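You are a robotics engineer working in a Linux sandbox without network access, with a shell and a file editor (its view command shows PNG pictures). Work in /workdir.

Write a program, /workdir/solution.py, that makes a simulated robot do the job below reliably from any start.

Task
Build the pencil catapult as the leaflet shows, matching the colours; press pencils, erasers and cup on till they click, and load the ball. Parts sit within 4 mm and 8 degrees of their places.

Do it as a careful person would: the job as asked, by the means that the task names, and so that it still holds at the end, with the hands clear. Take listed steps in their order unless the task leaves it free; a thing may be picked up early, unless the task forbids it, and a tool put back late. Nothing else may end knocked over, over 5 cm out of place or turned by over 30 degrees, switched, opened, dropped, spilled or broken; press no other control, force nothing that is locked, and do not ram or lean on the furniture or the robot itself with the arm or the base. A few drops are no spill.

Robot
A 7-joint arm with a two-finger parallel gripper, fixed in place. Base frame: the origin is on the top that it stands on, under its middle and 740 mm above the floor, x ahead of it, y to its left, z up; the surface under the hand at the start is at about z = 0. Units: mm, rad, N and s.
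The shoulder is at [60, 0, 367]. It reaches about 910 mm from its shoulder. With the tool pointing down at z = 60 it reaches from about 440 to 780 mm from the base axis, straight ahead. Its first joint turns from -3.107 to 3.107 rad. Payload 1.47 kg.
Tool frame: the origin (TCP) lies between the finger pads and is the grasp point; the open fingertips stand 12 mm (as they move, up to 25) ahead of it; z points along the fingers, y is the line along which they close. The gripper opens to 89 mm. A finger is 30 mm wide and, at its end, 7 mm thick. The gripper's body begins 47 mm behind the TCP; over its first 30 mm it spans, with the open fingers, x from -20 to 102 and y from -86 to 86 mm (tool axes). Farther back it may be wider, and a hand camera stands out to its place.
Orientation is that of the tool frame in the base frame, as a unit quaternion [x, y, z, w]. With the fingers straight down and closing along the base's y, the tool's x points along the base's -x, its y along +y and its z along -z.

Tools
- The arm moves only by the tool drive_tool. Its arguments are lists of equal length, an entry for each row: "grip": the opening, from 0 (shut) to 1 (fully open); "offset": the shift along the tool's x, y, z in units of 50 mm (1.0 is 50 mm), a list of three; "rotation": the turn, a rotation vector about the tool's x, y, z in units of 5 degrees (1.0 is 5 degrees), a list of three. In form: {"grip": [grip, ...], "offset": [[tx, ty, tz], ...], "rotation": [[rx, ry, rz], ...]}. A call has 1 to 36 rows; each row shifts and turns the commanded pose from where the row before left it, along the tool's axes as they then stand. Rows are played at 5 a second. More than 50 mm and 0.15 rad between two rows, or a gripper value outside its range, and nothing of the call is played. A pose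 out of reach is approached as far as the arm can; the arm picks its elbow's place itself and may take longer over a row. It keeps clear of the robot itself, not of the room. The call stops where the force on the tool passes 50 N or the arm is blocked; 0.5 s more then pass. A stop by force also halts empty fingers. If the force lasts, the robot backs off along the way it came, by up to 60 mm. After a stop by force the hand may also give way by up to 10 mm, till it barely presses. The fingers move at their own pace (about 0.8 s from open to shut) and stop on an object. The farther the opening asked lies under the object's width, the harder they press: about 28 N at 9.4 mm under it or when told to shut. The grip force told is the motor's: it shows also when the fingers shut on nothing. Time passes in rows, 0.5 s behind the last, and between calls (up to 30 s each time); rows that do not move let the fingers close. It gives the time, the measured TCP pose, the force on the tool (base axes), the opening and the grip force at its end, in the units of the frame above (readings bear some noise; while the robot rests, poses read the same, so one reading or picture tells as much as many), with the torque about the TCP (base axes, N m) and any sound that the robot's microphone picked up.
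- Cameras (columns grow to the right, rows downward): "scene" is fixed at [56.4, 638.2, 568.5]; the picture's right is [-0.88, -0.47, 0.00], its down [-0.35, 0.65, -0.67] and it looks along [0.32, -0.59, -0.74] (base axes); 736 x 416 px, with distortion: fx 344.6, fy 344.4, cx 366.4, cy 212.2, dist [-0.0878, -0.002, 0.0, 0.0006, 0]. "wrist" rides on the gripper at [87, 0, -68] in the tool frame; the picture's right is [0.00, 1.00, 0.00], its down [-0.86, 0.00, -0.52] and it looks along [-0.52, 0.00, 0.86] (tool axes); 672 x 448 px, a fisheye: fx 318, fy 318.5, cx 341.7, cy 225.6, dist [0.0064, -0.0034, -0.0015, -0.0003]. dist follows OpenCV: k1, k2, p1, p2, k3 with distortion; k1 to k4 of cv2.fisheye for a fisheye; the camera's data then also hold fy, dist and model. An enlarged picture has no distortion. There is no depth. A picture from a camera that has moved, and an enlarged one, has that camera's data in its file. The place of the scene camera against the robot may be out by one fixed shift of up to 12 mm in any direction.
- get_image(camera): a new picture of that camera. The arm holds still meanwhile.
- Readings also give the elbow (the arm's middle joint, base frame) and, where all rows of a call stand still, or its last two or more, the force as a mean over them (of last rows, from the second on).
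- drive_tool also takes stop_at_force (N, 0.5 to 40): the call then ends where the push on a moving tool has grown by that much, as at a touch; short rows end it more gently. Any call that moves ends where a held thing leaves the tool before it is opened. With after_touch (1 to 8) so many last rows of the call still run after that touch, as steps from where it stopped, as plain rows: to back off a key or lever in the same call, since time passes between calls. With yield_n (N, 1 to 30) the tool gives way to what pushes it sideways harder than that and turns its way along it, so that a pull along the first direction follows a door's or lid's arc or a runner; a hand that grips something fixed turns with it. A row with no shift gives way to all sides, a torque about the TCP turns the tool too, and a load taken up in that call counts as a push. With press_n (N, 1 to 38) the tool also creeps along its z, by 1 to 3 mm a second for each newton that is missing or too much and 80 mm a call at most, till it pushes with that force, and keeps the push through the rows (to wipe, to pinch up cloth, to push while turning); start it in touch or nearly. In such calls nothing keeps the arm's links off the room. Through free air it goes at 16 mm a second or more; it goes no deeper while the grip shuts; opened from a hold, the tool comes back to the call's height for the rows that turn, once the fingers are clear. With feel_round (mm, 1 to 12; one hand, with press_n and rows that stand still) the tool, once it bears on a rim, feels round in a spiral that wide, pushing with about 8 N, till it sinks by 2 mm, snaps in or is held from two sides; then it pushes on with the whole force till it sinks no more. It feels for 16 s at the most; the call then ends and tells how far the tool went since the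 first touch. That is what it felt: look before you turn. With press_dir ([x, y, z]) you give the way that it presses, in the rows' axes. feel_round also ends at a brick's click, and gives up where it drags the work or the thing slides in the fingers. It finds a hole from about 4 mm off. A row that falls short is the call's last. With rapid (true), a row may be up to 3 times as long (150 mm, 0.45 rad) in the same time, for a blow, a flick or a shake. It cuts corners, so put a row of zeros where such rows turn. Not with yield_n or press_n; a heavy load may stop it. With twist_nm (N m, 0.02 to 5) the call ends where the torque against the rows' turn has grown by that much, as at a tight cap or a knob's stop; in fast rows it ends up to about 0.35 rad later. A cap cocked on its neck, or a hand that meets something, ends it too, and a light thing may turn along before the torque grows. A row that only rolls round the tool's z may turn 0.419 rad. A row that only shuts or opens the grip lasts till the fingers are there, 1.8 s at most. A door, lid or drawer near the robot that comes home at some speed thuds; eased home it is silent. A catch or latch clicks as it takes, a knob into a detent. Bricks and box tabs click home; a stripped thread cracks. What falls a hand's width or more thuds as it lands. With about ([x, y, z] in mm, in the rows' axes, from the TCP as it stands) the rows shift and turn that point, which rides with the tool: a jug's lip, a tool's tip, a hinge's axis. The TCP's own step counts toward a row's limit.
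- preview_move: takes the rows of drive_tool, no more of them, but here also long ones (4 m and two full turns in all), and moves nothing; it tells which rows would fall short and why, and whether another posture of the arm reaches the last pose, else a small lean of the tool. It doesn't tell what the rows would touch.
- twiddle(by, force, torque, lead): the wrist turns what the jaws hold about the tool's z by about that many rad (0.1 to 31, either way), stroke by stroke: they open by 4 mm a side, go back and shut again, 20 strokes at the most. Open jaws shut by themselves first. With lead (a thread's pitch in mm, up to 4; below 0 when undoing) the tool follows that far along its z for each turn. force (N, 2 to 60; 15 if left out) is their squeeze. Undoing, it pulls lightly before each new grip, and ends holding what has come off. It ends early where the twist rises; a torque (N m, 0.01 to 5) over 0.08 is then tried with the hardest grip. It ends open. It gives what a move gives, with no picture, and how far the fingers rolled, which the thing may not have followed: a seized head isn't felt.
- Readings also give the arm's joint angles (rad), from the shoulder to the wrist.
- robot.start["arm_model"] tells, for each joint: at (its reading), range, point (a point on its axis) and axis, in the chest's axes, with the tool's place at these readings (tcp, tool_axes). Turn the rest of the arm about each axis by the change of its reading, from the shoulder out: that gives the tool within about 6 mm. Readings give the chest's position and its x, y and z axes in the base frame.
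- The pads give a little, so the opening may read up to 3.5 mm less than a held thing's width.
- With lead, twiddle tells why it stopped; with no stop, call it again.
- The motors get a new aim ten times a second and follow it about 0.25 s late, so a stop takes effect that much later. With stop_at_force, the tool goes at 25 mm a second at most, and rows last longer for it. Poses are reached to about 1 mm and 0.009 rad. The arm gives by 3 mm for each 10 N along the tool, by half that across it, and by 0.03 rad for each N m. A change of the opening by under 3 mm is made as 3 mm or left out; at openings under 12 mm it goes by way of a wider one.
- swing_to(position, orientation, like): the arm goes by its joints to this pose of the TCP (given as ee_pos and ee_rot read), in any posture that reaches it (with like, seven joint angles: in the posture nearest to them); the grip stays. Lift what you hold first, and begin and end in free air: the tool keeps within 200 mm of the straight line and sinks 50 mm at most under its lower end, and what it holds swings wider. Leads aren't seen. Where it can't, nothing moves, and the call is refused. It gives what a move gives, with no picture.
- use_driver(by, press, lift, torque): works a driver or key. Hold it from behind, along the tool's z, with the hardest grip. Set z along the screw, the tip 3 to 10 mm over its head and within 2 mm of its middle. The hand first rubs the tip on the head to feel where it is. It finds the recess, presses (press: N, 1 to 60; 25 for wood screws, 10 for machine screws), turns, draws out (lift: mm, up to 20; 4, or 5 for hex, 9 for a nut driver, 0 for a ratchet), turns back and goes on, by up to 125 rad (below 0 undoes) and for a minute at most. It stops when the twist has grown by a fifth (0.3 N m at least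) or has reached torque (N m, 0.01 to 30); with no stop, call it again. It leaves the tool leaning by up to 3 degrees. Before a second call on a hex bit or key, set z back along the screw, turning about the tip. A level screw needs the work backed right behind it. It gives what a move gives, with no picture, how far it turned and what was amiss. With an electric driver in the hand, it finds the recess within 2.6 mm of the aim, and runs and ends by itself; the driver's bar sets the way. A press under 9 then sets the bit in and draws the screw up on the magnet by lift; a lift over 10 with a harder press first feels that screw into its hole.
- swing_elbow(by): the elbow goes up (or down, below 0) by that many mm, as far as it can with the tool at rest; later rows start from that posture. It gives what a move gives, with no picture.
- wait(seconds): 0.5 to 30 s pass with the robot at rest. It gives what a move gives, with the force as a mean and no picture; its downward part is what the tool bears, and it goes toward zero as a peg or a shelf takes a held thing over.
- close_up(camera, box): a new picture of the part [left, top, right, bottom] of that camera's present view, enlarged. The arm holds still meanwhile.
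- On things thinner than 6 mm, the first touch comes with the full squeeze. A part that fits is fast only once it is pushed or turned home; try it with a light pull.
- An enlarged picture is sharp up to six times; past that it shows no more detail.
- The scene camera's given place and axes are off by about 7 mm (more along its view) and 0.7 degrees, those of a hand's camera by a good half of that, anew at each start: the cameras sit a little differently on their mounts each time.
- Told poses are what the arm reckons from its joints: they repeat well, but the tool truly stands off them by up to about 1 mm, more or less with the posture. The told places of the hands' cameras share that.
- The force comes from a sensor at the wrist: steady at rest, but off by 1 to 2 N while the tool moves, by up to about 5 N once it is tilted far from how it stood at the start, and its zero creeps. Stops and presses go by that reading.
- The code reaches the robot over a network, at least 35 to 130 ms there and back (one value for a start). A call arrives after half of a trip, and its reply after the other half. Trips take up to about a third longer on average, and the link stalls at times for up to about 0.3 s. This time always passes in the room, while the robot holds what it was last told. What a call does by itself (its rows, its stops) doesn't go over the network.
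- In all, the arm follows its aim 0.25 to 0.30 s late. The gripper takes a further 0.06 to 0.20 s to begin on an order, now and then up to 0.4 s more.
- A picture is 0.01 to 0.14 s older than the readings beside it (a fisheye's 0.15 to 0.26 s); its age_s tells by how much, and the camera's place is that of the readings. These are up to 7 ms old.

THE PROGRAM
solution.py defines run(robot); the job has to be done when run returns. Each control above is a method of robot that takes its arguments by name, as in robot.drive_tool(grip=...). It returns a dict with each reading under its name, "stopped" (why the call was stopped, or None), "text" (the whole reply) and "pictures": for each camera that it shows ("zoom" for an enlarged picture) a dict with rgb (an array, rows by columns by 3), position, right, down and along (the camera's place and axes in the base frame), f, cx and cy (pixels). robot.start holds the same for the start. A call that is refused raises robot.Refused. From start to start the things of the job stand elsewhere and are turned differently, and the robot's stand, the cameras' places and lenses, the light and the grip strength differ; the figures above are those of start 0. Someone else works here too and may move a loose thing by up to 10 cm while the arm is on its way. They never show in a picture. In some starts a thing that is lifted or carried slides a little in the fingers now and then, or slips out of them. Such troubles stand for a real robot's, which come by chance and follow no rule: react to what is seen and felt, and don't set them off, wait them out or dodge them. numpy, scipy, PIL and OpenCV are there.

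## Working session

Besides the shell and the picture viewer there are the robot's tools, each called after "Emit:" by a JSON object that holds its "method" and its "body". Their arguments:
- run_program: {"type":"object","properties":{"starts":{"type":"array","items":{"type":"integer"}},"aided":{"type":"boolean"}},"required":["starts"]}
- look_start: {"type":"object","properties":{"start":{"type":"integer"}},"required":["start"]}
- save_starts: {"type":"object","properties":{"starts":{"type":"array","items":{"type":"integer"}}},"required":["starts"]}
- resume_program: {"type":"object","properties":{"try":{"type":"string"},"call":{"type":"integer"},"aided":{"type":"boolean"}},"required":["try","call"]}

Start 0 reads:
clock: 0.0
ee_pos: [375.6, 129.5, 352.7]
ee_rot: [0.001, 1.0, 0.0, 0.0]
contact_force: [0.0, 0.0, 0.0]
torque: [0.0, 0.0, 0.0]
opening: 89.0
gripper_force: 0.1
joint angles: [1.269, -0.635, -0.719, 2.382, -0.419, 1.29, -2.363]
elbow: [51.2, -145.9, 626.0]
chest position: [-0.2, 0.1, 366.9]
chest axes: [[1.0, 0.0, 0.0], [0.0, 1.0, 0.0], [0.0, 0.0, 1.0]]
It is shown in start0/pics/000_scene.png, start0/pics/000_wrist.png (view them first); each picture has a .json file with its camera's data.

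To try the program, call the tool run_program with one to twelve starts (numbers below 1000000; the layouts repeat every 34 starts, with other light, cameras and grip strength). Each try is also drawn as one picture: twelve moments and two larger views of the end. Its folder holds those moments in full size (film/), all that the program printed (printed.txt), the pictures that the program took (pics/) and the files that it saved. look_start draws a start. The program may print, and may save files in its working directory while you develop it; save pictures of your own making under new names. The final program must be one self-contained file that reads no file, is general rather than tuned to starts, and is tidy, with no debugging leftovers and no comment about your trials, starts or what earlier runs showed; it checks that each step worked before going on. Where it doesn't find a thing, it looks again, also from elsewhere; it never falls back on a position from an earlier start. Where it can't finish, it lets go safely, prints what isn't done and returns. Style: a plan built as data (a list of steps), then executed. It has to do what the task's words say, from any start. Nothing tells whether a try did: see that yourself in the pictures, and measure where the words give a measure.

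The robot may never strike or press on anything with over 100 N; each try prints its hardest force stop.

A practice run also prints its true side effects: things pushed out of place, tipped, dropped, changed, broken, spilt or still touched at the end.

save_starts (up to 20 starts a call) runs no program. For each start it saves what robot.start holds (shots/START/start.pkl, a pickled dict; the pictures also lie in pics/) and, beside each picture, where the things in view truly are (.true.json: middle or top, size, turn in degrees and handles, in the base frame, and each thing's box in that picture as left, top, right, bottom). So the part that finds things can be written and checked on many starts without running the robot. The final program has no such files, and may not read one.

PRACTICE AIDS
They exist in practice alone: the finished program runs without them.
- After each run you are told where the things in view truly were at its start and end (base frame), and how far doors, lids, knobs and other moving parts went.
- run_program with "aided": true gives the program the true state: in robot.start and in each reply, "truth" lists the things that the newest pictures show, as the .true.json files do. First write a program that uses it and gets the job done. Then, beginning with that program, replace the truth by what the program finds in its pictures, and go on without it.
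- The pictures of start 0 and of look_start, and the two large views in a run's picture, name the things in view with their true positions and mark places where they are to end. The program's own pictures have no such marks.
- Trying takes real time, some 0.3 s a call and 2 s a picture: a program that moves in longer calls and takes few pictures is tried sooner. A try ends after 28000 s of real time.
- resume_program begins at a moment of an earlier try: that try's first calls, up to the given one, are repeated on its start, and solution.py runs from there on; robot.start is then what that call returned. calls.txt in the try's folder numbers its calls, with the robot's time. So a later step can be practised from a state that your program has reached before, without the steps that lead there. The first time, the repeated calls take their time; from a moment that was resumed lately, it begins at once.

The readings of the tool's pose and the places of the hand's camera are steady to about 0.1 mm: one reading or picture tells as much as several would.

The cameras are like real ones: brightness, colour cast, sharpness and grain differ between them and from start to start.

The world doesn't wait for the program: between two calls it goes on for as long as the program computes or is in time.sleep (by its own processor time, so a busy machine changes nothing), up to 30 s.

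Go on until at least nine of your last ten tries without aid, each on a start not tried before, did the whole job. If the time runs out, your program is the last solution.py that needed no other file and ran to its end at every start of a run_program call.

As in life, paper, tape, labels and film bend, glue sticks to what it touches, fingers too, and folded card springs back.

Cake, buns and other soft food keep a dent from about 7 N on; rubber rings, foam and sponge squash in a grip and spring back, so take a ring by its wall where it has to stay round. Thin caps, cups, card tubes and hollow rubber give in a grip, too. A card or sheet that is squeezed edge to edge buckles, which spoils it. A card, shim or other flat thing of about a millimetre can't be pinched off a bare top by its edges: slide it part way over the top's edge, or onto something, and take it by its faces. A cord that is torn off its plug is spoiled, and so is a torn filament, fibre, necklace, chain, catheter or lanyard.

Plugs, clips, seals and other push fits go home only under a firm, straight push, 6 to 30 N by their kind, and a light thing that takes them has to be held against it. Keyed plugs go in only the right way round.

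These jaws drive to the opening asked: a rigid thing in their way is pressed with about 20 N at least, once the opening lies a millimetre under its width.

```bash
cd /workdir; ls -laR . | head -50; cat start0/pics/*.json; nproc; free -g; python3 -c "import cv2, numpy, scipy; print(cv2.__version__, numpy.__version__, scipy.__version__)"
```

```text
.:
total 16
drwxr-xr-x  4 agent agent 4096 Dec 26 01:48 .
drwxr-xr-x 22 root  root  4096 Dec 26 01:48 ..
drwxr-xr-x  2 agent agent 4096 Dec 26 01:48 pics
drwxr-xr-x  3 agent agent 4096 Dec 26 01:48 start0

./pics:
total 8
drwxr-xr-x 2 agent agent 4096 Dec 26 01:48 .
drwxr-xr-x 4 agent agent 4096 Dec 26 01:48 ..

./start0:
total 12
drwxr-xr-x 3 agent agent 4096 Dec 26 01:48 .
drwxr-xr-x 4 agent agent 4096 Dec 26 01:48 ..
drwxr-xr-x 2 agent agent 4096 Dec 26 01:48 pics

./start0/pics:
total 956
drwxr-xr-x 2 agent agent   4096 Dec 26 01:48 .
drwxr-xr-x 3 agent agent   4096 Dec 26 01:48 ..
-rw-r--r-- 1 agent agent    269 Jan  1  1970 000_scene.json
-rw-r--r-- 1 agent agent 471552 Jan  1  1970 000_scene.png
-rw-r--r-- 1 agent agent    269 Jan  1  1970 000_wrist.json
-rw-r--r-- 1 agent agent 483563 Jan  1  1970 000_wrist.png
{"position": [56.4, 638.2, 568.5], "right": [-0.8805, -0.474, 0.0], "down": [-0.3522, 0.6542, -0.6694], "along": [0.3173, -0.5894, -0.7429], "f": 344.6, "cx": 366.4, "cy": 212.2, "fy": 344.4, "dist": [-0.0878, -0.002, 0.0, 0.0006, 0], "model": "radial", "age_s": 0.057}{"position": [288.2, 129.3, 419.7], "right": [0.001, 1.0, 0.0012], "down": [0.8559, -0.0015, 0.5171], "along": [0.5171, 0.0006, -0.8559], "f": 318.0, "cx": 341.7, "cy": 225.6, "fy": 318.5, "dist": [0.0064, -0.0034, -0.0015, -0.0003], "model": "fisheye", "age_s": 0.194}2
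               total        used        free      shared  buff/cache   available
Mem:               3           0           3           0           0           3
Swap:              0           0           0
4.12.0 2.3.5 1.16.1
```

View /workdir/start0/pics/000_scene.png

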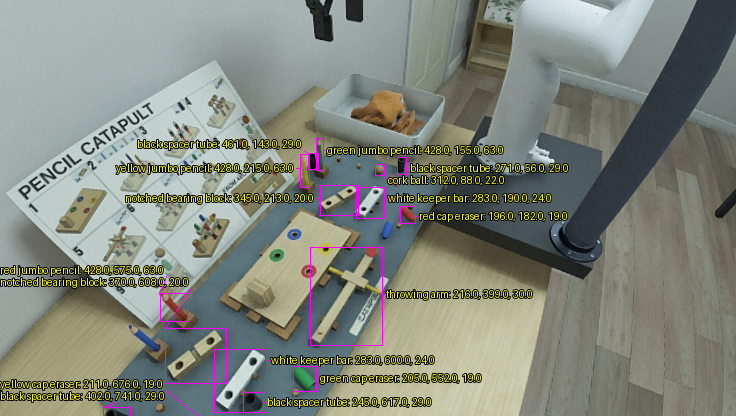

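View /workdir/start0/pics/000_wrist.png

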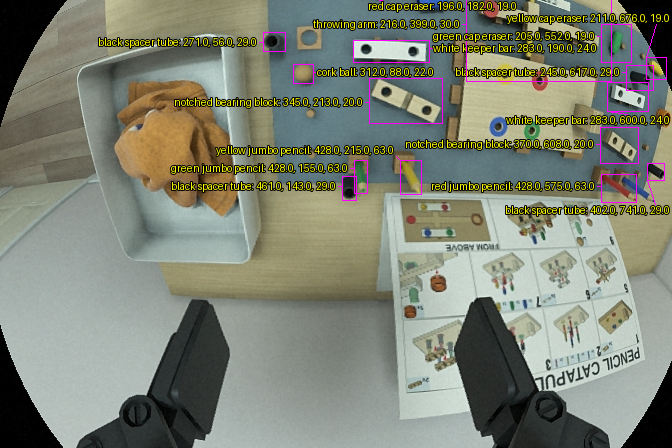

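Emit:
{"method": "save_starts", "body": {"starts": [0,1,2,3,4,5,6,7,8,9,10,11,12,13,14,15,16,17,18,19]}}

```text
shots/0: start.pkl, pics/000_scene.true.json, pics/000_wrist.true.json
shots/1: start.pkl, pics/000_scene.true.json, pics/000_wrist.true.json
shots/2: start.pkl, pics/000_scene.true.json, pics/000_wrist.true.json
shots/3: start.pkl, pics/000_scene.true.json, pics/000_wrist.true.json
shots/4: start.pkl, pics/000_scene.true.json, pics/000_wrist.true.json
shots/5: start.pkl, pics/000_scene.true.json, pics/000_wrist.true.json
shots/6: start.pkl, pics/000_scene.true.json, pics/000_wrist.true.json
shots/7: start.pkl, pics/000_scene.true.json, pics/000_wrist.true.json
shots/8: start.pkl, pics/000_scene.true.json, pics/000_wrist.true.json
shots/9: start.pkl, pics/000_scene.true.json, pics/000_wrist.true.json
shots/10: start.pkl, pics/000_scene.true.json, pics/000_wrist.true.json
shots/11: start.pkl, pics/000_scene.true.json, pics/000_wrist.true.json
shots/12: start.pkl, pics/000_scene.true.json, pics/000_wrist.true.json
shots/13: start.pkl, pics/000_scene.true.json, pics/000_wrist.true.json
shots/14: start.pkl, pics/000_scene.true.json, pics/000_wrist.true.json
shots/15: start.pkl, pics/000_scene.true.json, pics/000_wrist.true.json
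shots/16: start.pkl, pics/000_scene.true.json, pics/000_wrist.true.json
shots/17: start.pkl, pics/000_scene.true.json, pics/000_wrist.true.json
shots/18: start.pkl, pics/000_scene.true.json, pics/000_wrist.true.json
shots/19: start.pkl, pics/000_scene.true.json, pics/000_wrist.true.json
```

Emit:
{"method": "look_start", "body": {"start": 1}}

```text
clock: 0.0
ee_pos: [43.7, 359.4, 322.7]
ee_rot: [0.0, 1.0, 0.0, 0.0]
contact_force: [0.0, 0.0, 0.0]
torque: [0.0, 0.0, 0.0]
opening: 88.8
gripper_force: 0.1
joint angles: [1.496, -0.368, 0.108, 2.417, 0.044, 1.091, -1.564]
elbow: [49.9, -56.2, 658.9]
chest position: [0.0, -0.2, 367.1]
chest axes: [[1.0, 0.0004, 0.0], [-0.0004, 1.0, 0.0], [0.0, 0.0, 1.0]]
pictures: runs/002_start1/pics/000_scene.png, runs/002_start1/pics/000_wrist.png
```

View /workdir/runs/002_start1/pics/000_scene.png

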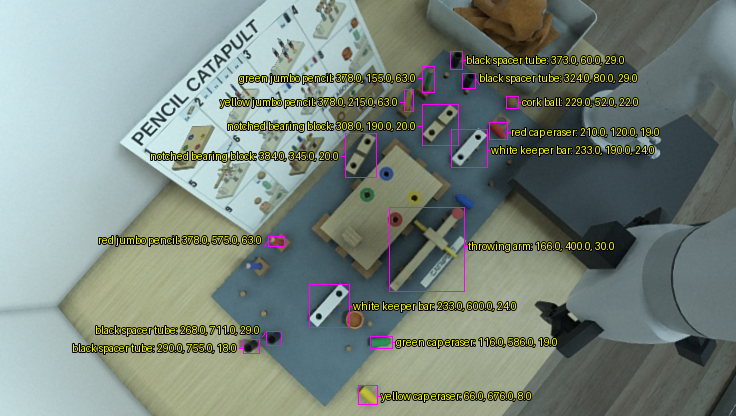

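View /workdir/runs/002_start1/pics/000_wrist.png

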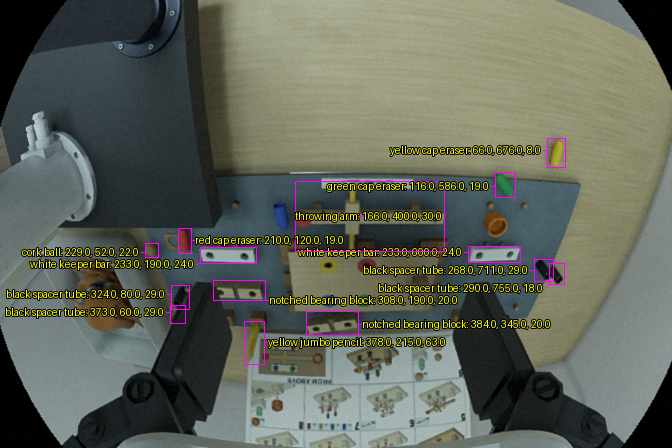

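```bash
cd /workdir; ls -R shots/0; python3 -c "
import pickle,json
s=pickle.load(open('shots/0/start.pkl','rb'))
for k,v in s.items():
    if k=='pictures':
        for c,p in v.items(): print(c,{a:(b if a!='rgb' else b.shape) for a,b in p.items()})
    else: print(k,v)
"; cat shots/0/pics/000_scene.true.json
```

```text
shots/0:
pics
start.pkl

shots/0/pics:
000_scene.json
000_scene.png
000_scene.true.json
000_wrist.json
000_wrist.png
000_wrist.true.json
stopped None
text clock: 0.0
ee_pos: [375.6, 129.5, 352.7]
ee_rot: [0.001, 1.0, 0.0, 0.0]
contact_force: [0.0, 0.0, 0.0]
torque: [0.0, 0.0, 0.0]
opening: 89.0
gripper_force: 0.1
joint angles: [1.269, -0.635, -0.719, 2.382, -0.419, 1.29, -2.363]
elbow: [51.2, -145.9, 626.0]
chest position: [-0.2, 0.1, 366.9]
chest axes: [[1.0, 0.0, 0.0], [0.0, 1.0, 0.0], [0.0, 0.0, 1.0]]
clock 0.0
ee_pos [375.6, 129.5, 352.7]
ee_rot [0.001, 1.0, 0.0, 0.0]
contact_force [0.0, 0.0, 0.0]
torque [0.0, 0.0, 0.0]
opening 89.0
gripper_force 0.1
joint angles [1.269, -0.635, -0.719, 2.382, -0.419, 1.29, -2.363]
elbow [51.2, -145.9, 626.0]
chest position [-0.2, 0.1, 366.9]
chest axes [[1.0, 0.0, 0.0], [0.0, 1.0, 0.0], [0.0, 0.0, 1.0]]
scene {'position': array([ 56.4, 638.2, 568.5]), 'right': array([-0.8805, -0.474 ,  0.    ]), 'down': array([-0.3522,  0.6542, -0.6694]), 'along': array([ 0.3173, -0.5894, -0.7429]), 'f': 344.6, 'cx': 366.4, 'cy': 212.2, 'fy': 344.4, 'dist': array([-0.0878, -0.002 ,  0.    ,  0.0006,  0.    ]), 'model': 'radial', 'age_s': 0.057, 'rgb': (416, 736, 3)}
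wrist {'position': array([288.2, 129.3, 419.7]), 'right': array([0.001 , 1.    , 0.0012]), 'down': array([ 0.8559, -0.0015,  0.5171]), 'along': array([ 5.171e-01,  6.000e-04, -8.559e-01]), 'f': 318.0, 'cx': 341.7, 'cy': 225.6, 'fy': 318.5, 'dist': array([ 0.0064, -0.0034, -0.0015, -0.0003]), 'model': 'fisheye', 'age_s': 0.194, 'rgb': (448, 672, 3)}
arm_model {'at': [1.26798, -0.6353, -0.7182, 2.38325, -0.41905, 1.2905, -2.36248], 'range': [[-3.05433, 3.05433], [-2.02458, 2.05949], [-3.05433, 3.05433], [-0.05236, 3.15905], [-3.05433, 3.05433], [-1.65806, 3.10669], [-3.05433, 3.05433]], 'point': [[60.0, 0.0, 0.0], [60.0, 0.0, 0.0], [8.2, -166.0, 235.9], [50.6, -145.9, 259.3], [321.2, 76.3, 232.5], [321.2, 76.3, 232.5], [375.4, 129.6, 135.5]], 'axis': [[0.0, 0.0, 1.0], [-0.9545, 0.2982, 0.0], [-0.1769, -0.5664, 0.8049], [-0.5608, 0.7301, 0.3905], [0.6847, 0.6741, -0.277], [-0.7016, 0.7125, -0.0004], [0.0, -0.0006, -1.0]], 'slides': [False, False, False, False, False, False, False], 'tcp': [375.4, 129.5, -14.3], 'tool_axes': [[-1.0, 0.0014, 0.0], [0.0014, 1.0, -0.0006], [0.0, -0.0006, -1.0]]}
{"time_s": 0.0, "things": [{"name": "black spacer tube", "centre": [402.0, 741.0, 29.0], "size": [17.0, 17.0, 36.0], "yaw": -25.0, "tilt": 0, "foot_top_z": [11.0, 47.0], "box": [103, 407, 130, 428]}, {"name": "black spacer tube", "centre": [271.0, 56.0, 29.0], "size": [17.0, 17.0, 36.0], "yaw": 95.0, "tilt": 0, "foot_top_z": [11.0, 47.0], "box": [397, 157, 406, 174]}, {"name": "black spacer tube", "centre": [461.0, 143.0, 29.0], "size": [17.0, 17.0, 36.0], "yaw": -24.0, "tilt": 0, "foot_top_z": [11.0, 47.0], "box": [308, 153, 318, 169]}, {"name": "black spacer tube", "centre": [245.0, 617.0, 29.0], "size": [17.0, 17.0, 36.0], "yaw": -145.0, "tilt": 0, "foot_top_z": [11.0, 47.0], "box":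 [243, 392, 263, 412]}, {"name": "notched bearing block", "centre": [370.0, 608.0, 20.0], "size": [86.0, 22.0, 18.0], "yaw": 74.0, "tilt": 0, "foot_top_z": [11.0, 29.0], "box": [165, 328, 226, 383]}, {"name": "white keeper bar", "centre": [283.0, 600.0, 24.0], "size": [86.0, 22.0, 9.0], "yaw": -90.0, "tilt": 0, "foot_top_z": [19.0, 28.0], "box": [214, 349, 267, 412]}, {"name": "notched bearing block", "centre": [345.0, 213.0, 20.0], "size": [86.0, 22.0, 18.0], "yaw": 68.0, "tilt": 0, "foot_top_z": [11.0, 29.0], "box": [320, 185, 358, 215]}, {"name": "white keeper bar", "centre": [283.0, 190.0, 24.0], "size": [86.0, 22.0, 9.0], "yaw": -90.0, "tilt": 0, "foot_top_z": [19.0, 28.0], "box": [356, 187, 384, 218]}, {"name": "throwing arm", "centre": [216.0, 399.0, 30.0], "size": [199.0, 104.0, 18.0], "yaw": -90.0, "tilt": 0, "foot_top_z": [21.0, 39.0], "box": [310, 247, 382, 345]}, {"name": "cork ball", "centre": [312.0, 88.0, 22.0], "size": [23.0, 22.0, 22.0], "yaw": -179.0, "tilt": 0, "foot_top_z": [11.0, 33.0], "box": [375, 164, 384, 175]}, {"name": "red jumbo pencil", "centre": [428.0, 575.0, 63.0], "size": [11.0, 11.0, 104.0], "yaw": -90.0, "tilt": 0, "foot_top_z": [11.0, 115.0], "box": [160, 293, 187, 321]}, {"name": "red cap eraser", "centre": [196.0, 182.0, 19.0], "size": [16.0, 16.0, 37.0], "yaw": 151.0, "tilt": 90, "foot_top_z": [11.0, 27.0], "box": [400, 206, 415, 223]}, {"name": "yellow jumbo pencil", "centre": [428.0, 215.0, 63.0], "size": [11.0, 11.0, 104.0], "yaw": -90.0, "tilt": 0, "foot_top_z": [11.0, 115.0], "box": [300, 154, 309, 187]}, {"name": "yellow cap eraser", "centre": [211.0, 676.0, 19.0], "size": [16.0, 16.0, 37.0], "yaw": -98.0, "tilt": 90, "foot_top_z": [11.0, 27.0], "box": [233, 442, 262, 473]}, {"name": "green jumbo pencil", "centre": [428.0, 155.0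, 63.0], "size": [11.0, 11.0, 104.0], "yaw": -90.0, "tilt": 0, "foot_top_z": [11.0, 115.0], "box": [316, 138, 323, 170]}, {"name": "green cap eraser", "centre": [205.0, 552.0, 19.0], "size": [16.0, 16.0, 37.0], "yaw": -15.0, "tilt": 90, "foot_top_z": [11.0, 27.0], "box": [293, 366, 316, 391]}]}
```

```bash
cd /workdir; cat > solution.py <<'EOF'
import numpy as np
def run(robot):
    print(robot.start.keys())
    for t in robot.start.get('truth', []): print(t)
    for box in ([110,0,390,230],[120,60,260,200],[200,20,340,160],[260,0,400,140],[180,110,320,240],[300,120,480,300],[200,220,400,410],[400,30,540,230]):
        r = robot.close_up(camera='scene', box=box)
        z = r['pictures']['zoom']
        print({k:(v if k!='rgb' else v.shape) for k,v in z.items()})
    print(r['text'])
    print(r.keys())
    r = robot.close_up(camera='wrist', box=[280,150,480,330])
    z = r['pictures']['zoom']
    print({k:(v if k!='rgb' else v.shape) for k,v in z.items()})
EOF
```

```text
(no output)
```

Emit:
{"method": "run_program", "body": {"starts": [1], "aided": true}}

```text
start 1: the program ran to its end; ended at 1 s after 9 calls; force stops 0; side effects: none; picture: runs/003_start1/film.png
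truly, at the start (base frame, mm): black spacer tube middle [268.0, 711.0, 29.0], turned -116.0 degrees; black spacer tube middle [324.0, 80.0, 29.0], turned 150.0 degrees; black spacer tube middle [373.0, 60.0, 29.0], turned -113.0 degrees; black spacer tube middle [290.0, 755.0, 18.0], turned -36.0 degrees; notched bearing block middle [384.0, 345.0, 20.0], turned 103.0 degrees; white keeper bar middle [233.0, 600.0, 24.0], turned -90.0 degrees; notched bearing block middle [308.0, 190.0, 20.0], turned -90.0 degrees; white keeper bar middle [233.0, 190.0, 24.0], turned -90.0 degrees; throwing arm middle [166.0, 400.0, 30.0], turned -90.0 degrees; cork ball middle [229.0, 52.0, 22.0], turned -170.0 degrees; red jumbo pencil middle [378.0, 575.0, 63.0], turned -90.0 degrees; red cap eraser middle [210.0, 120.0, 19.0], turned 172.0 degrees; yellow jumbo pencil middle [378.0, 215.0, 63.0], turned -90.0 degrees; yellow cap eraser middle [66.0, 676.0, 8.0], turned 179.0 degrees; green jumbo pencil middle [378.0, 155.0, 63.0], turned -90.0 degrees; green cap eraser middle [116.0, 586.0, 19.0], turned 168.0 degrees
truly, at the end (base frame, mm): black spacer tube middle [268.0, 711.0, 29.0], turned -116.0 degrees; black spacer tube middle [324.0, 80.0, 29.0], turned 150.0 degrees; black spacer tube middle [373.0, 60.0, 29.0], turned -113.0 degrees; black spacer tube middle [290.0, 755.0, 18.0], turned -36.0 degrees; notched bearing block middle [384.0, 345.0, 20.0], turned 103.0 degrees; white keeper bar middle [233.0, 600.0, 24.0], turned -90.0 degrees; notched bearing block middle [308.0, 190.0, 20.0], turned -90.0 degrees; white keeper bar middle [233.0, 190.0, 24.0], turned -90.0 degrees; throwing arm middle [166.0, 400.0, 30.0], turned -90.0 degrees; cork ball middle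 [229.0, 52.0, 22.0], turned -170.0 degrees; red jumbo pencil middle [378.0, 575.0, 63.0], turned -90.0 degrees; red cap eraser middle [210.0, 120.0, 19.0], turned 172.0 degrees; yellow jumbo pencil middle [378.0, 215.0, 63.0], turned -90.0 degrees; yellow cap eraser middle [66.0, 676.0, 8.0], turned 179.0 degrees; green jumbo pencil middle [378.0, 155.0, 63.0], turned -90.0 degrees; green cap eraser middle [116.0, 586.0, 19.0], turned 168.0 degrees
0, 37.0], 'yaw': 168.0, 'tilt': 90, 'foot_top_z': [11.0, 27.0]}
{'position': array([222.4, 497.2, 723.6]), 'right': array([-0.7499, -0.6616,  0.    ]), 'down': array([-0.6507,  0.7375, -0.1808]), 'along': array([ 0.1196, -0.1355, -0.9835]), 'f': 607.7, 'cx': 580.5, 'cy': 385.0, 'age_s': 0.029, 'rgb': (416, 736, 3)}
{'position': array([222.4, 497.2, 723.6]), 'right': array([-0.7499, -0.6616,  0.    ]), 'down': array([-0.6507,  0.7375, -0.1808]), 'along': array([ 0.1196, -0.1355, -0.9835]), 'f': 1017.8, 'cx': 880.2, 'cy': 449.9, 'age_s': 0.039, 'rgb': (416, 736, 3)}
{'position': array([222.4, 497.2, 723.6]), 'right': array([-0.7499, -0.6616,  0.    ]), 'down': array([-0.6507,  0.7375, -0.1808]), 'along': array([ 0.1196, -0.1355, -0.9835]), 'f': 1024.0, 'cx': 647.8, 'cy': 561.7, 'age_s': 0.016, 'rgb': (416, 736, 3)}
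{'position': array([222.4, 497.2, 723.6]), 'right': array([-0.7499, -0.6616,  0.    ]), 'down': array([-0.6507,  0.7375, -0.1808]), 'along': array([ 0.1196, -0.1355, -0.9835]), 'f': 1029.6, 'cx': 474.8, 'cy': 618.8, 'age_s': 0.039, 'rgb': (416, 736, 3)}
{'position': array([222.4, 497.2, 723.6]), 'right': array([-0.7499, -0.6616,  0.    ]), 'down': array([-0.6507,  0.7375, -0.1808]), 'along': array([ 0.1196, -0.1355, -0.9835]), 'f': 1141.2, 'cx': 738.6, 'cy': 327.6, 'age_s': 0.039, 'rgb': (416, 736, 3)}
{'position': array([222.4, 497.2, 723.6]), 'right': array([-0.7499, -0.6616,  0.    ]), 'down': array([-0.6507,  0.7375, -0.1808]), 'along': array([ 0.1196, -0.1355, -0.9835]), 'f': 838.6, 'cx': 313.1, 'cy': 213.1, 'age_s': 0.016, 'rgb': (416, 736, 3)}
{'position': array([222.4, 497.2, 723.6]), 'right': array([-0.7499, -0.6616,  0.    ]), 'down': array([-0.6507,  0.7375, -0.1808]), 'along': array([ 0.1196, -0.1355, -0.9835]), 'f': 764.5, 'cx': 513.9, 'cy': -16.3, 'age_s': 0.016, 'rgb': (416, 736, 3)}
{'position': array([222.4, 497.2, 723.6]), 'right': array([-0.7499, -0.6616,  0.    ]), 'down': array([-0.6507,  0.7375, -0.1808]), 'along': array([ 0.1196, -0.1355, -0.9835]), 'f': 732.2, 'cx': 153.8, 'cy': 379.7, 'age_s': 0.039, 'rgb': (416, 736, 3)}
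1.99 times; it has an f, cx and cy of its own
dict_keys(['stopped', 'text', '1.99 times; it has an f, cx and cy of its own', 'truth', 'pictures'])
{'position': array([-43.4, 359.4, 389.8]), 'right': array([ 8.0e-04,  1.0e+00, -1.3e-03]), 'down': array([8.559e-01, 1.000e-04, 5.171e-01]), 'along': array([ 0.5171, -0.0015, -0.8559]), 'f': 979.2, 'cx': 199.3, 'cy': 284.5, 'age_s': 0.21, 'rgb': (672, 672, 3)}
```

```bash
cd /workdir; ls runs/003_start1 runs/003_start1/pics; cat runs/003_start1/printed.txt | head -30
```

```text
runs/003_start1:
calls.txt
film
film.png
pics
printed.txt
solution.py

runs/003_start1/pics:
000_scene.json
000_scene.png
000_wrist.json
000_wrist.png
001_zoom.json
001_zoom.png
002_zoom.json
002_zoom.png
003_zoom.json
003_zoom.png
004_zoom.json
004_zoom.png
005_zoom.json
005_zoom.png
006_zoom.json
006_zoom.png
007_zoom.json
007_zoom.png
008_zoom.json
008_zoom.png
009_zoom.json
009_zoom.png
dict_keys(['stopped', 'text', 'clock', 'ee_pos', 'ee_rot', 'contact_force', 'torque', 'opening', 'gripper_force', 'joint angles', 'elbow', 'chest position', 'chest axes', 'truth', 'pictures', 'arm_model'])
{'name': 'black spacer tube', 'centre': [268.0, 711.0, 29.0], 'size': [17.0, 17.0, 36.0], 'yaw': -116.0, 'tilt': 0, 'foot_top_z': [11.0, 47.0]}
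{'name': 'black spacer tube', 'centre': [324.0, 80.0, 29.0], 'size': [17.0, 17.0, 36.0], 'yaw': 150.0, 'tilt': 0, 'foot_top_z': [11.0, 47.0]}
{'name': 'black spacer tube', 'centre': [373.0, 60.0, 29.0], 'size': [17.0, 17.0, 36.0], 'yaw': -113.0, 'tilt': 0, 'foot_top_z': [11.0, 47.0]}
{'name': 'black spacer tube', 'centre': [290.0, 755.0, 18.0], 'size': [17.0, 17.0, 36.0], 'yaw': -36.0, 'tilt': 0, 'foot_top_z': [0.0, 36.0]}
{'name': 'notched bearing block', 'centre': [384.0, 345.0, 20.0], 'size': [86.0, 22.0, 18.0], 'yaw': 103.0, 'tilt': 0, 'foot_top_z': [11.0, 29.0]}
{'name': 'white keeper bar', 'centre': [233.0, 600.0, 24.0], 'size': [86.0, 22.0, 9.0], 'yaw': -90.0, 'tilt': 0, 'foot_top_z': [19.0, 28.0]}
{'name': 'notched bearing block', 'centre': [308.0, 190.0, 20.0], 'size': [86.0, 22.0, 18.0], 'yaw': -90.0, 'tilt': 0, 'foot_top_z': [11.0, 29.0]}
{'name': 'white keeper bar', 'centre': [233.0, 190.0, 24.0], 'size': [86.0, 22.0, 9.0], 'yaw': -90.0, 'tilt': 0, 'foot_top_z': [19.0, 28.0]}
{'name': 'throwing arm', 'centre': [166.0, 400.0, 30.0], 'size': [199.0, 104.0, 18.0], 'yaw': -90.0, 'tilt': 0, 'foot_top_z': [21.0, 39.0]}
{'name': 'cork ball', 'centre': [229.0, 52.0, 22.0], 'size': [23.0, 22.0, 22.0], 'yaw': -170.0, 'tilt': 0, 'foot_top_z': [11.0, 33.0]}
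{'name': 'red jumbo pencil', 'centre': [378.0, 575.0, 63.0], 'size': [11.0, 11.0, 104.0], 'yaw': -90.0, 'tilt': 0, 'foot_top_z': [11.0, 115.0]}
{'name': 'red cap eraser', 'centre': [210.0, 120.0, 19.0], 'size': [16.0, 16.0, 37.0], 'yaw': 172.0, 'tilt': 90, 'foot_top_z': [11.0, 27.0]}
{'name': 'yellow jumbo pencil', 'centre': [378.0, 215.0, 63.0], 'size': [11.0, 11.0, 104.0], 'yaw': -90.0, 'tilt': 0, 'foot_top_z': [11.0, 115.0]}
{'name': 'yellow cap eraser', 'centre': [66.0, 676.0, 8.0], 'size': [16.0, 16.0, 37.0], 'yaw': 179.0, 'tilt': 90, 'foot_top_z': [0.0, 16.0]}
{'name': 'green jumbo pencil', 'centre': [378.0, 155.0, 63.0], 'size': [11.0, 11.0, 104.0], 'yaw': -90.0, 'tilt': 0, 'foot_top_z': [11.0, 115.0]}
{'name': 'green cap eraser', 'centre': [116.0, 586.0, 19.0], 'size': [16.0, 16.0, 37.0], 'yaw': 168.0, 'tilt': 90, 'foot_top_z': [11.0, 27.0]}
{'position': array([222.4, 497.2, 723.6]), 'right': array([-0.7499, -0.6616,  0.    ]), 'down': array([-0.6507,  0.7375, -0.1808]), 'along': array([ 0.1196, -0.1355, -0.9835]), 'f': 607.7, 'cx': 580.5, 'cy': 385.0, 'age_s': 0.029, 'rgb': (416, 736, 3)}
{'position': array([222.4, 497.2, 723.6]), 'right': array([-0.7499, -0.6616,  0.    ]), 'down': array([-0.6507,  0.7375, -0.1808]), 'along': array([ 0.1196, -0.1355, -0.9835]), 'f': 1017.8, 'cx': 880.2, 'cy': 449.9, 'age_s': 0.039, 'rgb': (416, 736, 3)}
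{'position': array([222.4, 497.2, 723.6]), 'right': array([-0.7499, -0.6616,  0.    ]), 'down': array([-0.6507,  0.7375, -0.1808]), 'along': array([ 0.1196, -0.1355, -0.9835]), 'f': 1024.0, 'cx': 647.8, 'cy': 561.7, 'age_s': 0.016, 'rgb': (416, 736, 3)}
{'position': array([222.4, 497.2, 723.6]), 'right': array([-0.7499, -0.6616,  0.    ]), 'down': array([-0.6507,  0.7375, -0.1808]), 'along': array([ 0.1196, -0.1355, -0.9835]), 'f': 1029.6, 'cx': 474.8, 'cy': 618.8, 'age_s': 0.039, 'rgb': (416, 736, 3)}
{'position': array([222.4, 497.2, 723.6]), 'right': array([-0.7499, -0.6616,  0.    ]), 'down': array([-0.6507,  0.7375, -0.1808]), 'along': array([ 0.1196, -0.1355, -0.9835]), 'f': 1141.2, 'cx': 738.6, 'cy': 327.6, 'age_s': 0.039, 'rgb': (416, 736, 3)}
{'position': array([222.4, 497.2, 723.6]), 'right': array([-0.7499, -0.6616,  0.    ]), 'down': array([-0.6507,  0.7375, -0.1808]), 'along': array([ 0.1196, -0.1355, -0.9835]), 'f': 838.6, 'cx': 313.1, 'cy': 213.1, 'age_s': 0.016, 'rgb': (416, 736, 3)}
{'position': array([222.4, 497.2, 723.6]), 'right': array([-0.7499, -0.6616,  0.    ]), 'down': array([-0.6507,  0.7375, -0.1808]), 'along': array([ 0.1196, -0.1355, -0.9835]), 'f': 764.5, 'cx': 513.9, 'cy': -16.3, 'age_s': 0.016, 'rgb': (416, 736, 3)}
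{'position': array([222.4, 497.2, 723.6]), 'right': array([-0.7499, -0.6616,  0.    ]), 'down': array([-0.6507,  0.7375, -0.1808]), 'along': array([ 0.1196, -0.1355, -0.9835]), 'f': 732.2, 'cx': 153.8, 'cy': 379.7, 'age_s': 0.039, 'rgb': (416, 736, 3)}
1.99 times; it has an f, cx and cy of its own
dict_keys(['stopped', 'text', '1.99 times; it has an f, cx and cy of its own', 'truth', 'pictures'])
{'position': array([-43.4, 359.4, 389.8]), 'right': array([ 8.0e-04,  1.0e+00, -1.3e-03]), 'down': array([8.559e-01, 1.000e-04, 5.171e-01]), 'along': array([ 0.5171, -0.0015, -0.8559]), 'f': 979.2, 'cx': 199.3, 'cy': 284.5, 'age_s': 0.21, 'rgb': (672, 672, 3)}
```

View /workdir/runs/003_start1/pics/001_zoom.png

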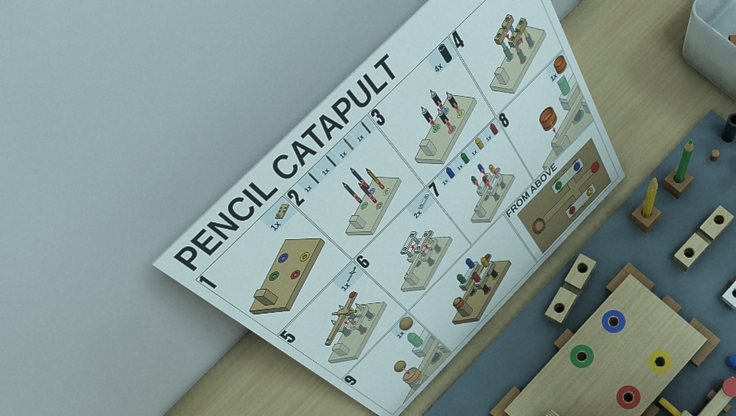

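View /workdir/runs/003_start1/pics/007_zoom.png

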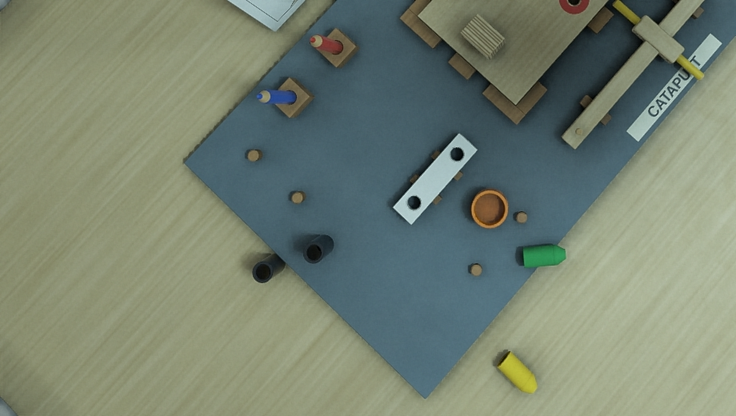

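View /workdir/runs/003_start1/film.png

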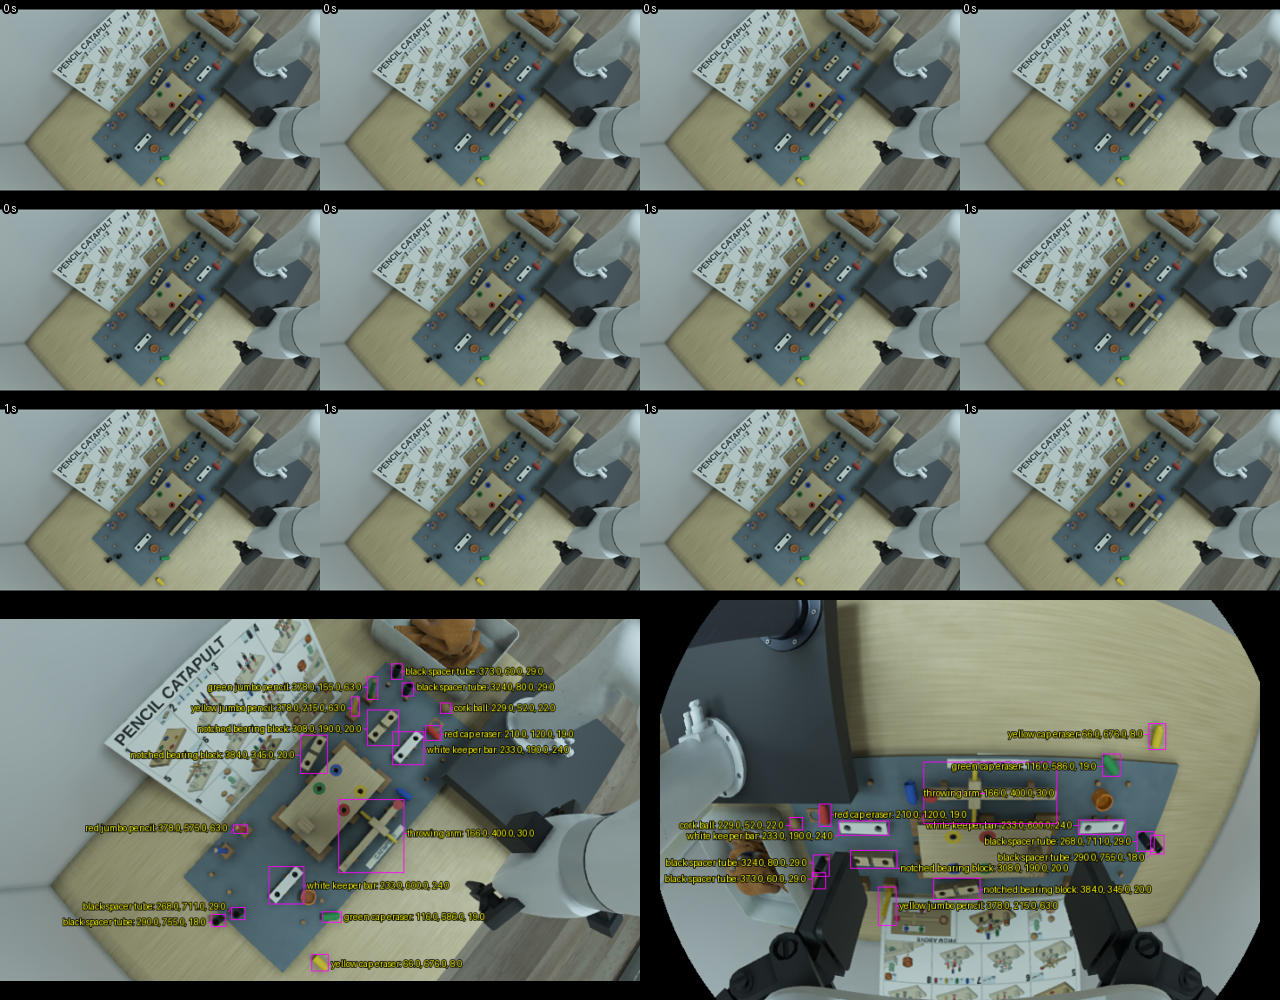

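```bash
cd /workdir; mkdir -p tmp; cat > tmp/sheet.py <<'EOF'
import pickle, numpy as np, cv2, sys
def sheet(ids, cam, out, cols=3):
    ims=[]
    for i in ids:
        s=pickle.load(open(f'shots/{i}/start.pkl','rb'))
        im=s['pictures'][cam]['rgb'][:,:,::-1].copy()
        cv2.putText(im,str(i),(10,30),0,1,(0,0,255),2)
        ims.append(im)
    while len(ims)%cols: ims.append(ims[0]*0)
    cv2.imwrite(out,np.vstack([np.hstack(ims[k:k+cols]) for k in range(0,len(ims),cols)]))
sheet(range(2,8),'scene','tmp/s1.png',2)
sheet(range(8,14),'scene','tmp/s2.png',2)
sheet(range(14,20),'scene','tmp/s3.png',2)
import json
for i in range(20):
    s=pickle.load(open(f'shots/{i}/start.pkl','rb'))
    print(i,s['ee_pos'],s['ee_rot'],s['joint angles'],s['pictures']['scene']['position'],s['chest position'])
EOF
python3 tmp/sheet.py
```

```text
0 [375.6, 129.5, 352.7] [0.001, 1.0, 0.0, 0.0] [1.269, -0.635, -0.719, 2.382, -0.419, 1.29, -2.363] [ 56.4 638.2 568.5] [-0.2, 0.1, 366.9]
1 [43.7, 359.4, 322.7] [0.0, 1.0, 0.0, 0.0] [1.496, -0.368, 0.108, 2.417, 0.044, 1.091, -1.564] [222.4 497.2 723.6] [0.0, -0.2, 367.1]
2 [52.2, 488.3, 282.0] [-0.002, 1.0, 0.0, 0.0] [1.489, 0.108, 0.101, 2.047, -0.014, 0.986, -1.548] [222.1 641.5 565.2] [0.1, 0.1, 367.0]
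3 [439.9, 232.4, 342.2] [-0.001, 1.0, 0.0, 0.001] [0.476, -0.091, 0.07, 2.098, 0.005, 1.131, -2.599] [ 50.4 634.8 570.2] [-0.0, 0.0, 367.2]
4 [273.4, 352.0, 333.9] [0.0, 1.0, -0.001, 0.0] [0.923, -0.195, 0.096, 2.229, 0.021, 1.11, -2.133] [ 230.  -486.4  572.4] [-0.1, 0.0, 367.0]
5 [371.0, 307.4, 309.9] [0.001, 1.0, 0.0, 0.0] [0.684, -0.087, 0.093, 2.19, 0.01, 1.04, -2.368] [ 61.1 494.9 567.4] [-0.1, -0.0, 367.1]
6 [457.3, 200.5, 326.8] [0.0, 1.0, 0.0, 0.0] [0.675, -0.079, -0.202, 2.129, -0.017, 1.091, -2.662] [215.3 639.1 727.2] [0.0, -0.0, 367.0]
7 [463.0, -5.8, 345.2] [-0.001, 1.0, -0.001, 0.0] [1.496, 1.084, -2.014, 2.149, 0.925, 1.634, 2.353] [ 65.  500.6 569.9] [0.1, 0.0, 367.0]
8 [273.2, 423.3, 317.1] [-0.001, 1.0, 0.0, 0.0] [0.997, 0.026, 0.108, 2.04, -0.003, 1.077, -2.035] [ 60.9 497.6 566.6] [0.1, -0.0, 367.1]
9 [36.8, 364.9, 269.6] [0.0, 1.0, 0.0, 0.0] [1.525, -0.278, 0.106, 2.501, 0.037, 0.916, -1.536] [ 61.2 495.5 567.3] [-0.2, -0.2, 367.2]
10 [441.8, 138.0, 284.4] [-0.001, 1.0, 0.0, 0.001] [1.651, -0.487, -1.201, 2.318, -0.52, 1.075, -2.382] [ 63.6 647.3 568.7] [0.0, 0.0, 367.2]
11 [141.7, 327.4, 279.7] [-0.001, 1.0, 0.0, 0.0] [1.211, -0.398, 0.11, 2.571, 0.051, 0.967, -1.859] [400.2 496.7 723.5] [-0.0, 0.0, 367.0]
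12 [268.0, 371.0, 269.9] [0.002, 1.0, 0.0, -0.001] [0.956, -0.075, 0.101, 2.299, 0.01, 0.92, -2.087] [ 224.8 -482.1  735.7] [0.1, 0.1, 367.0]
13 [417.1, 333.8, 319.7] [0.001, 1.0, 0.0, 0.0] [0.628, 0.072, 0.127, 1.979, -0.01, 1.091, -2.381] [ 61.5 494.6 567.8] [0.1, 0.0, 367.0]
14 [474.8, 244.1, 272.9] [-0.001, 1.0, 0.0, 0.0] [0.157, 0.105, 0.386, 2.087, -0.047, 0.958, -2.576] [ 230.4 -489.9  729.5] [0.0, -0.0, 367.0]
15 [341.8, -177.7, 306.1] [0.0, 1.0, 0.0, 0.0] [-0.953, -0.478, 0.356, 2.529, 0.183, 1.072, 2.419] [225.5 486.9 729.1] [0.1, 0.1, 367.0]
16 [446.9, 292.6, 312.0] [0.0, 1.0, 0.0, 0.0] [0.469, 0.066, 0.182, 2.009, -0.014, 1.066, -2.484] [ 61.  650.2 726.6] [0.0, 0.0, 367.0]
17 [314.8, 252.4, 280.5] [0.0, 1.0, 0.0, 0.0] [0.7, -0.319, 0.077, 2.505, 0.03, 0.956, -2.386] [ 407.9 -487.6  569.7] [0.1, -0.1, 367.0]
18 [423.1, 305.9, 318.6] [0.0, 1.0, 0.0, 0.0] [0.578, 0.026, 0.124, 2.035, -0.003, 1.08, -2.44] [ 60.8 643.8 727.5] [-0.0, 0.1, 367.0]
19 [35.9, 415.9, 258.1] [0.0, 1.0, 0.001, 0.0] [1.508, -0.087, 0.119, 2.349, 0.014, 0.878, -1.524] [398.8 492.4 724.8] [0.1, 0.2, 366.8]
```

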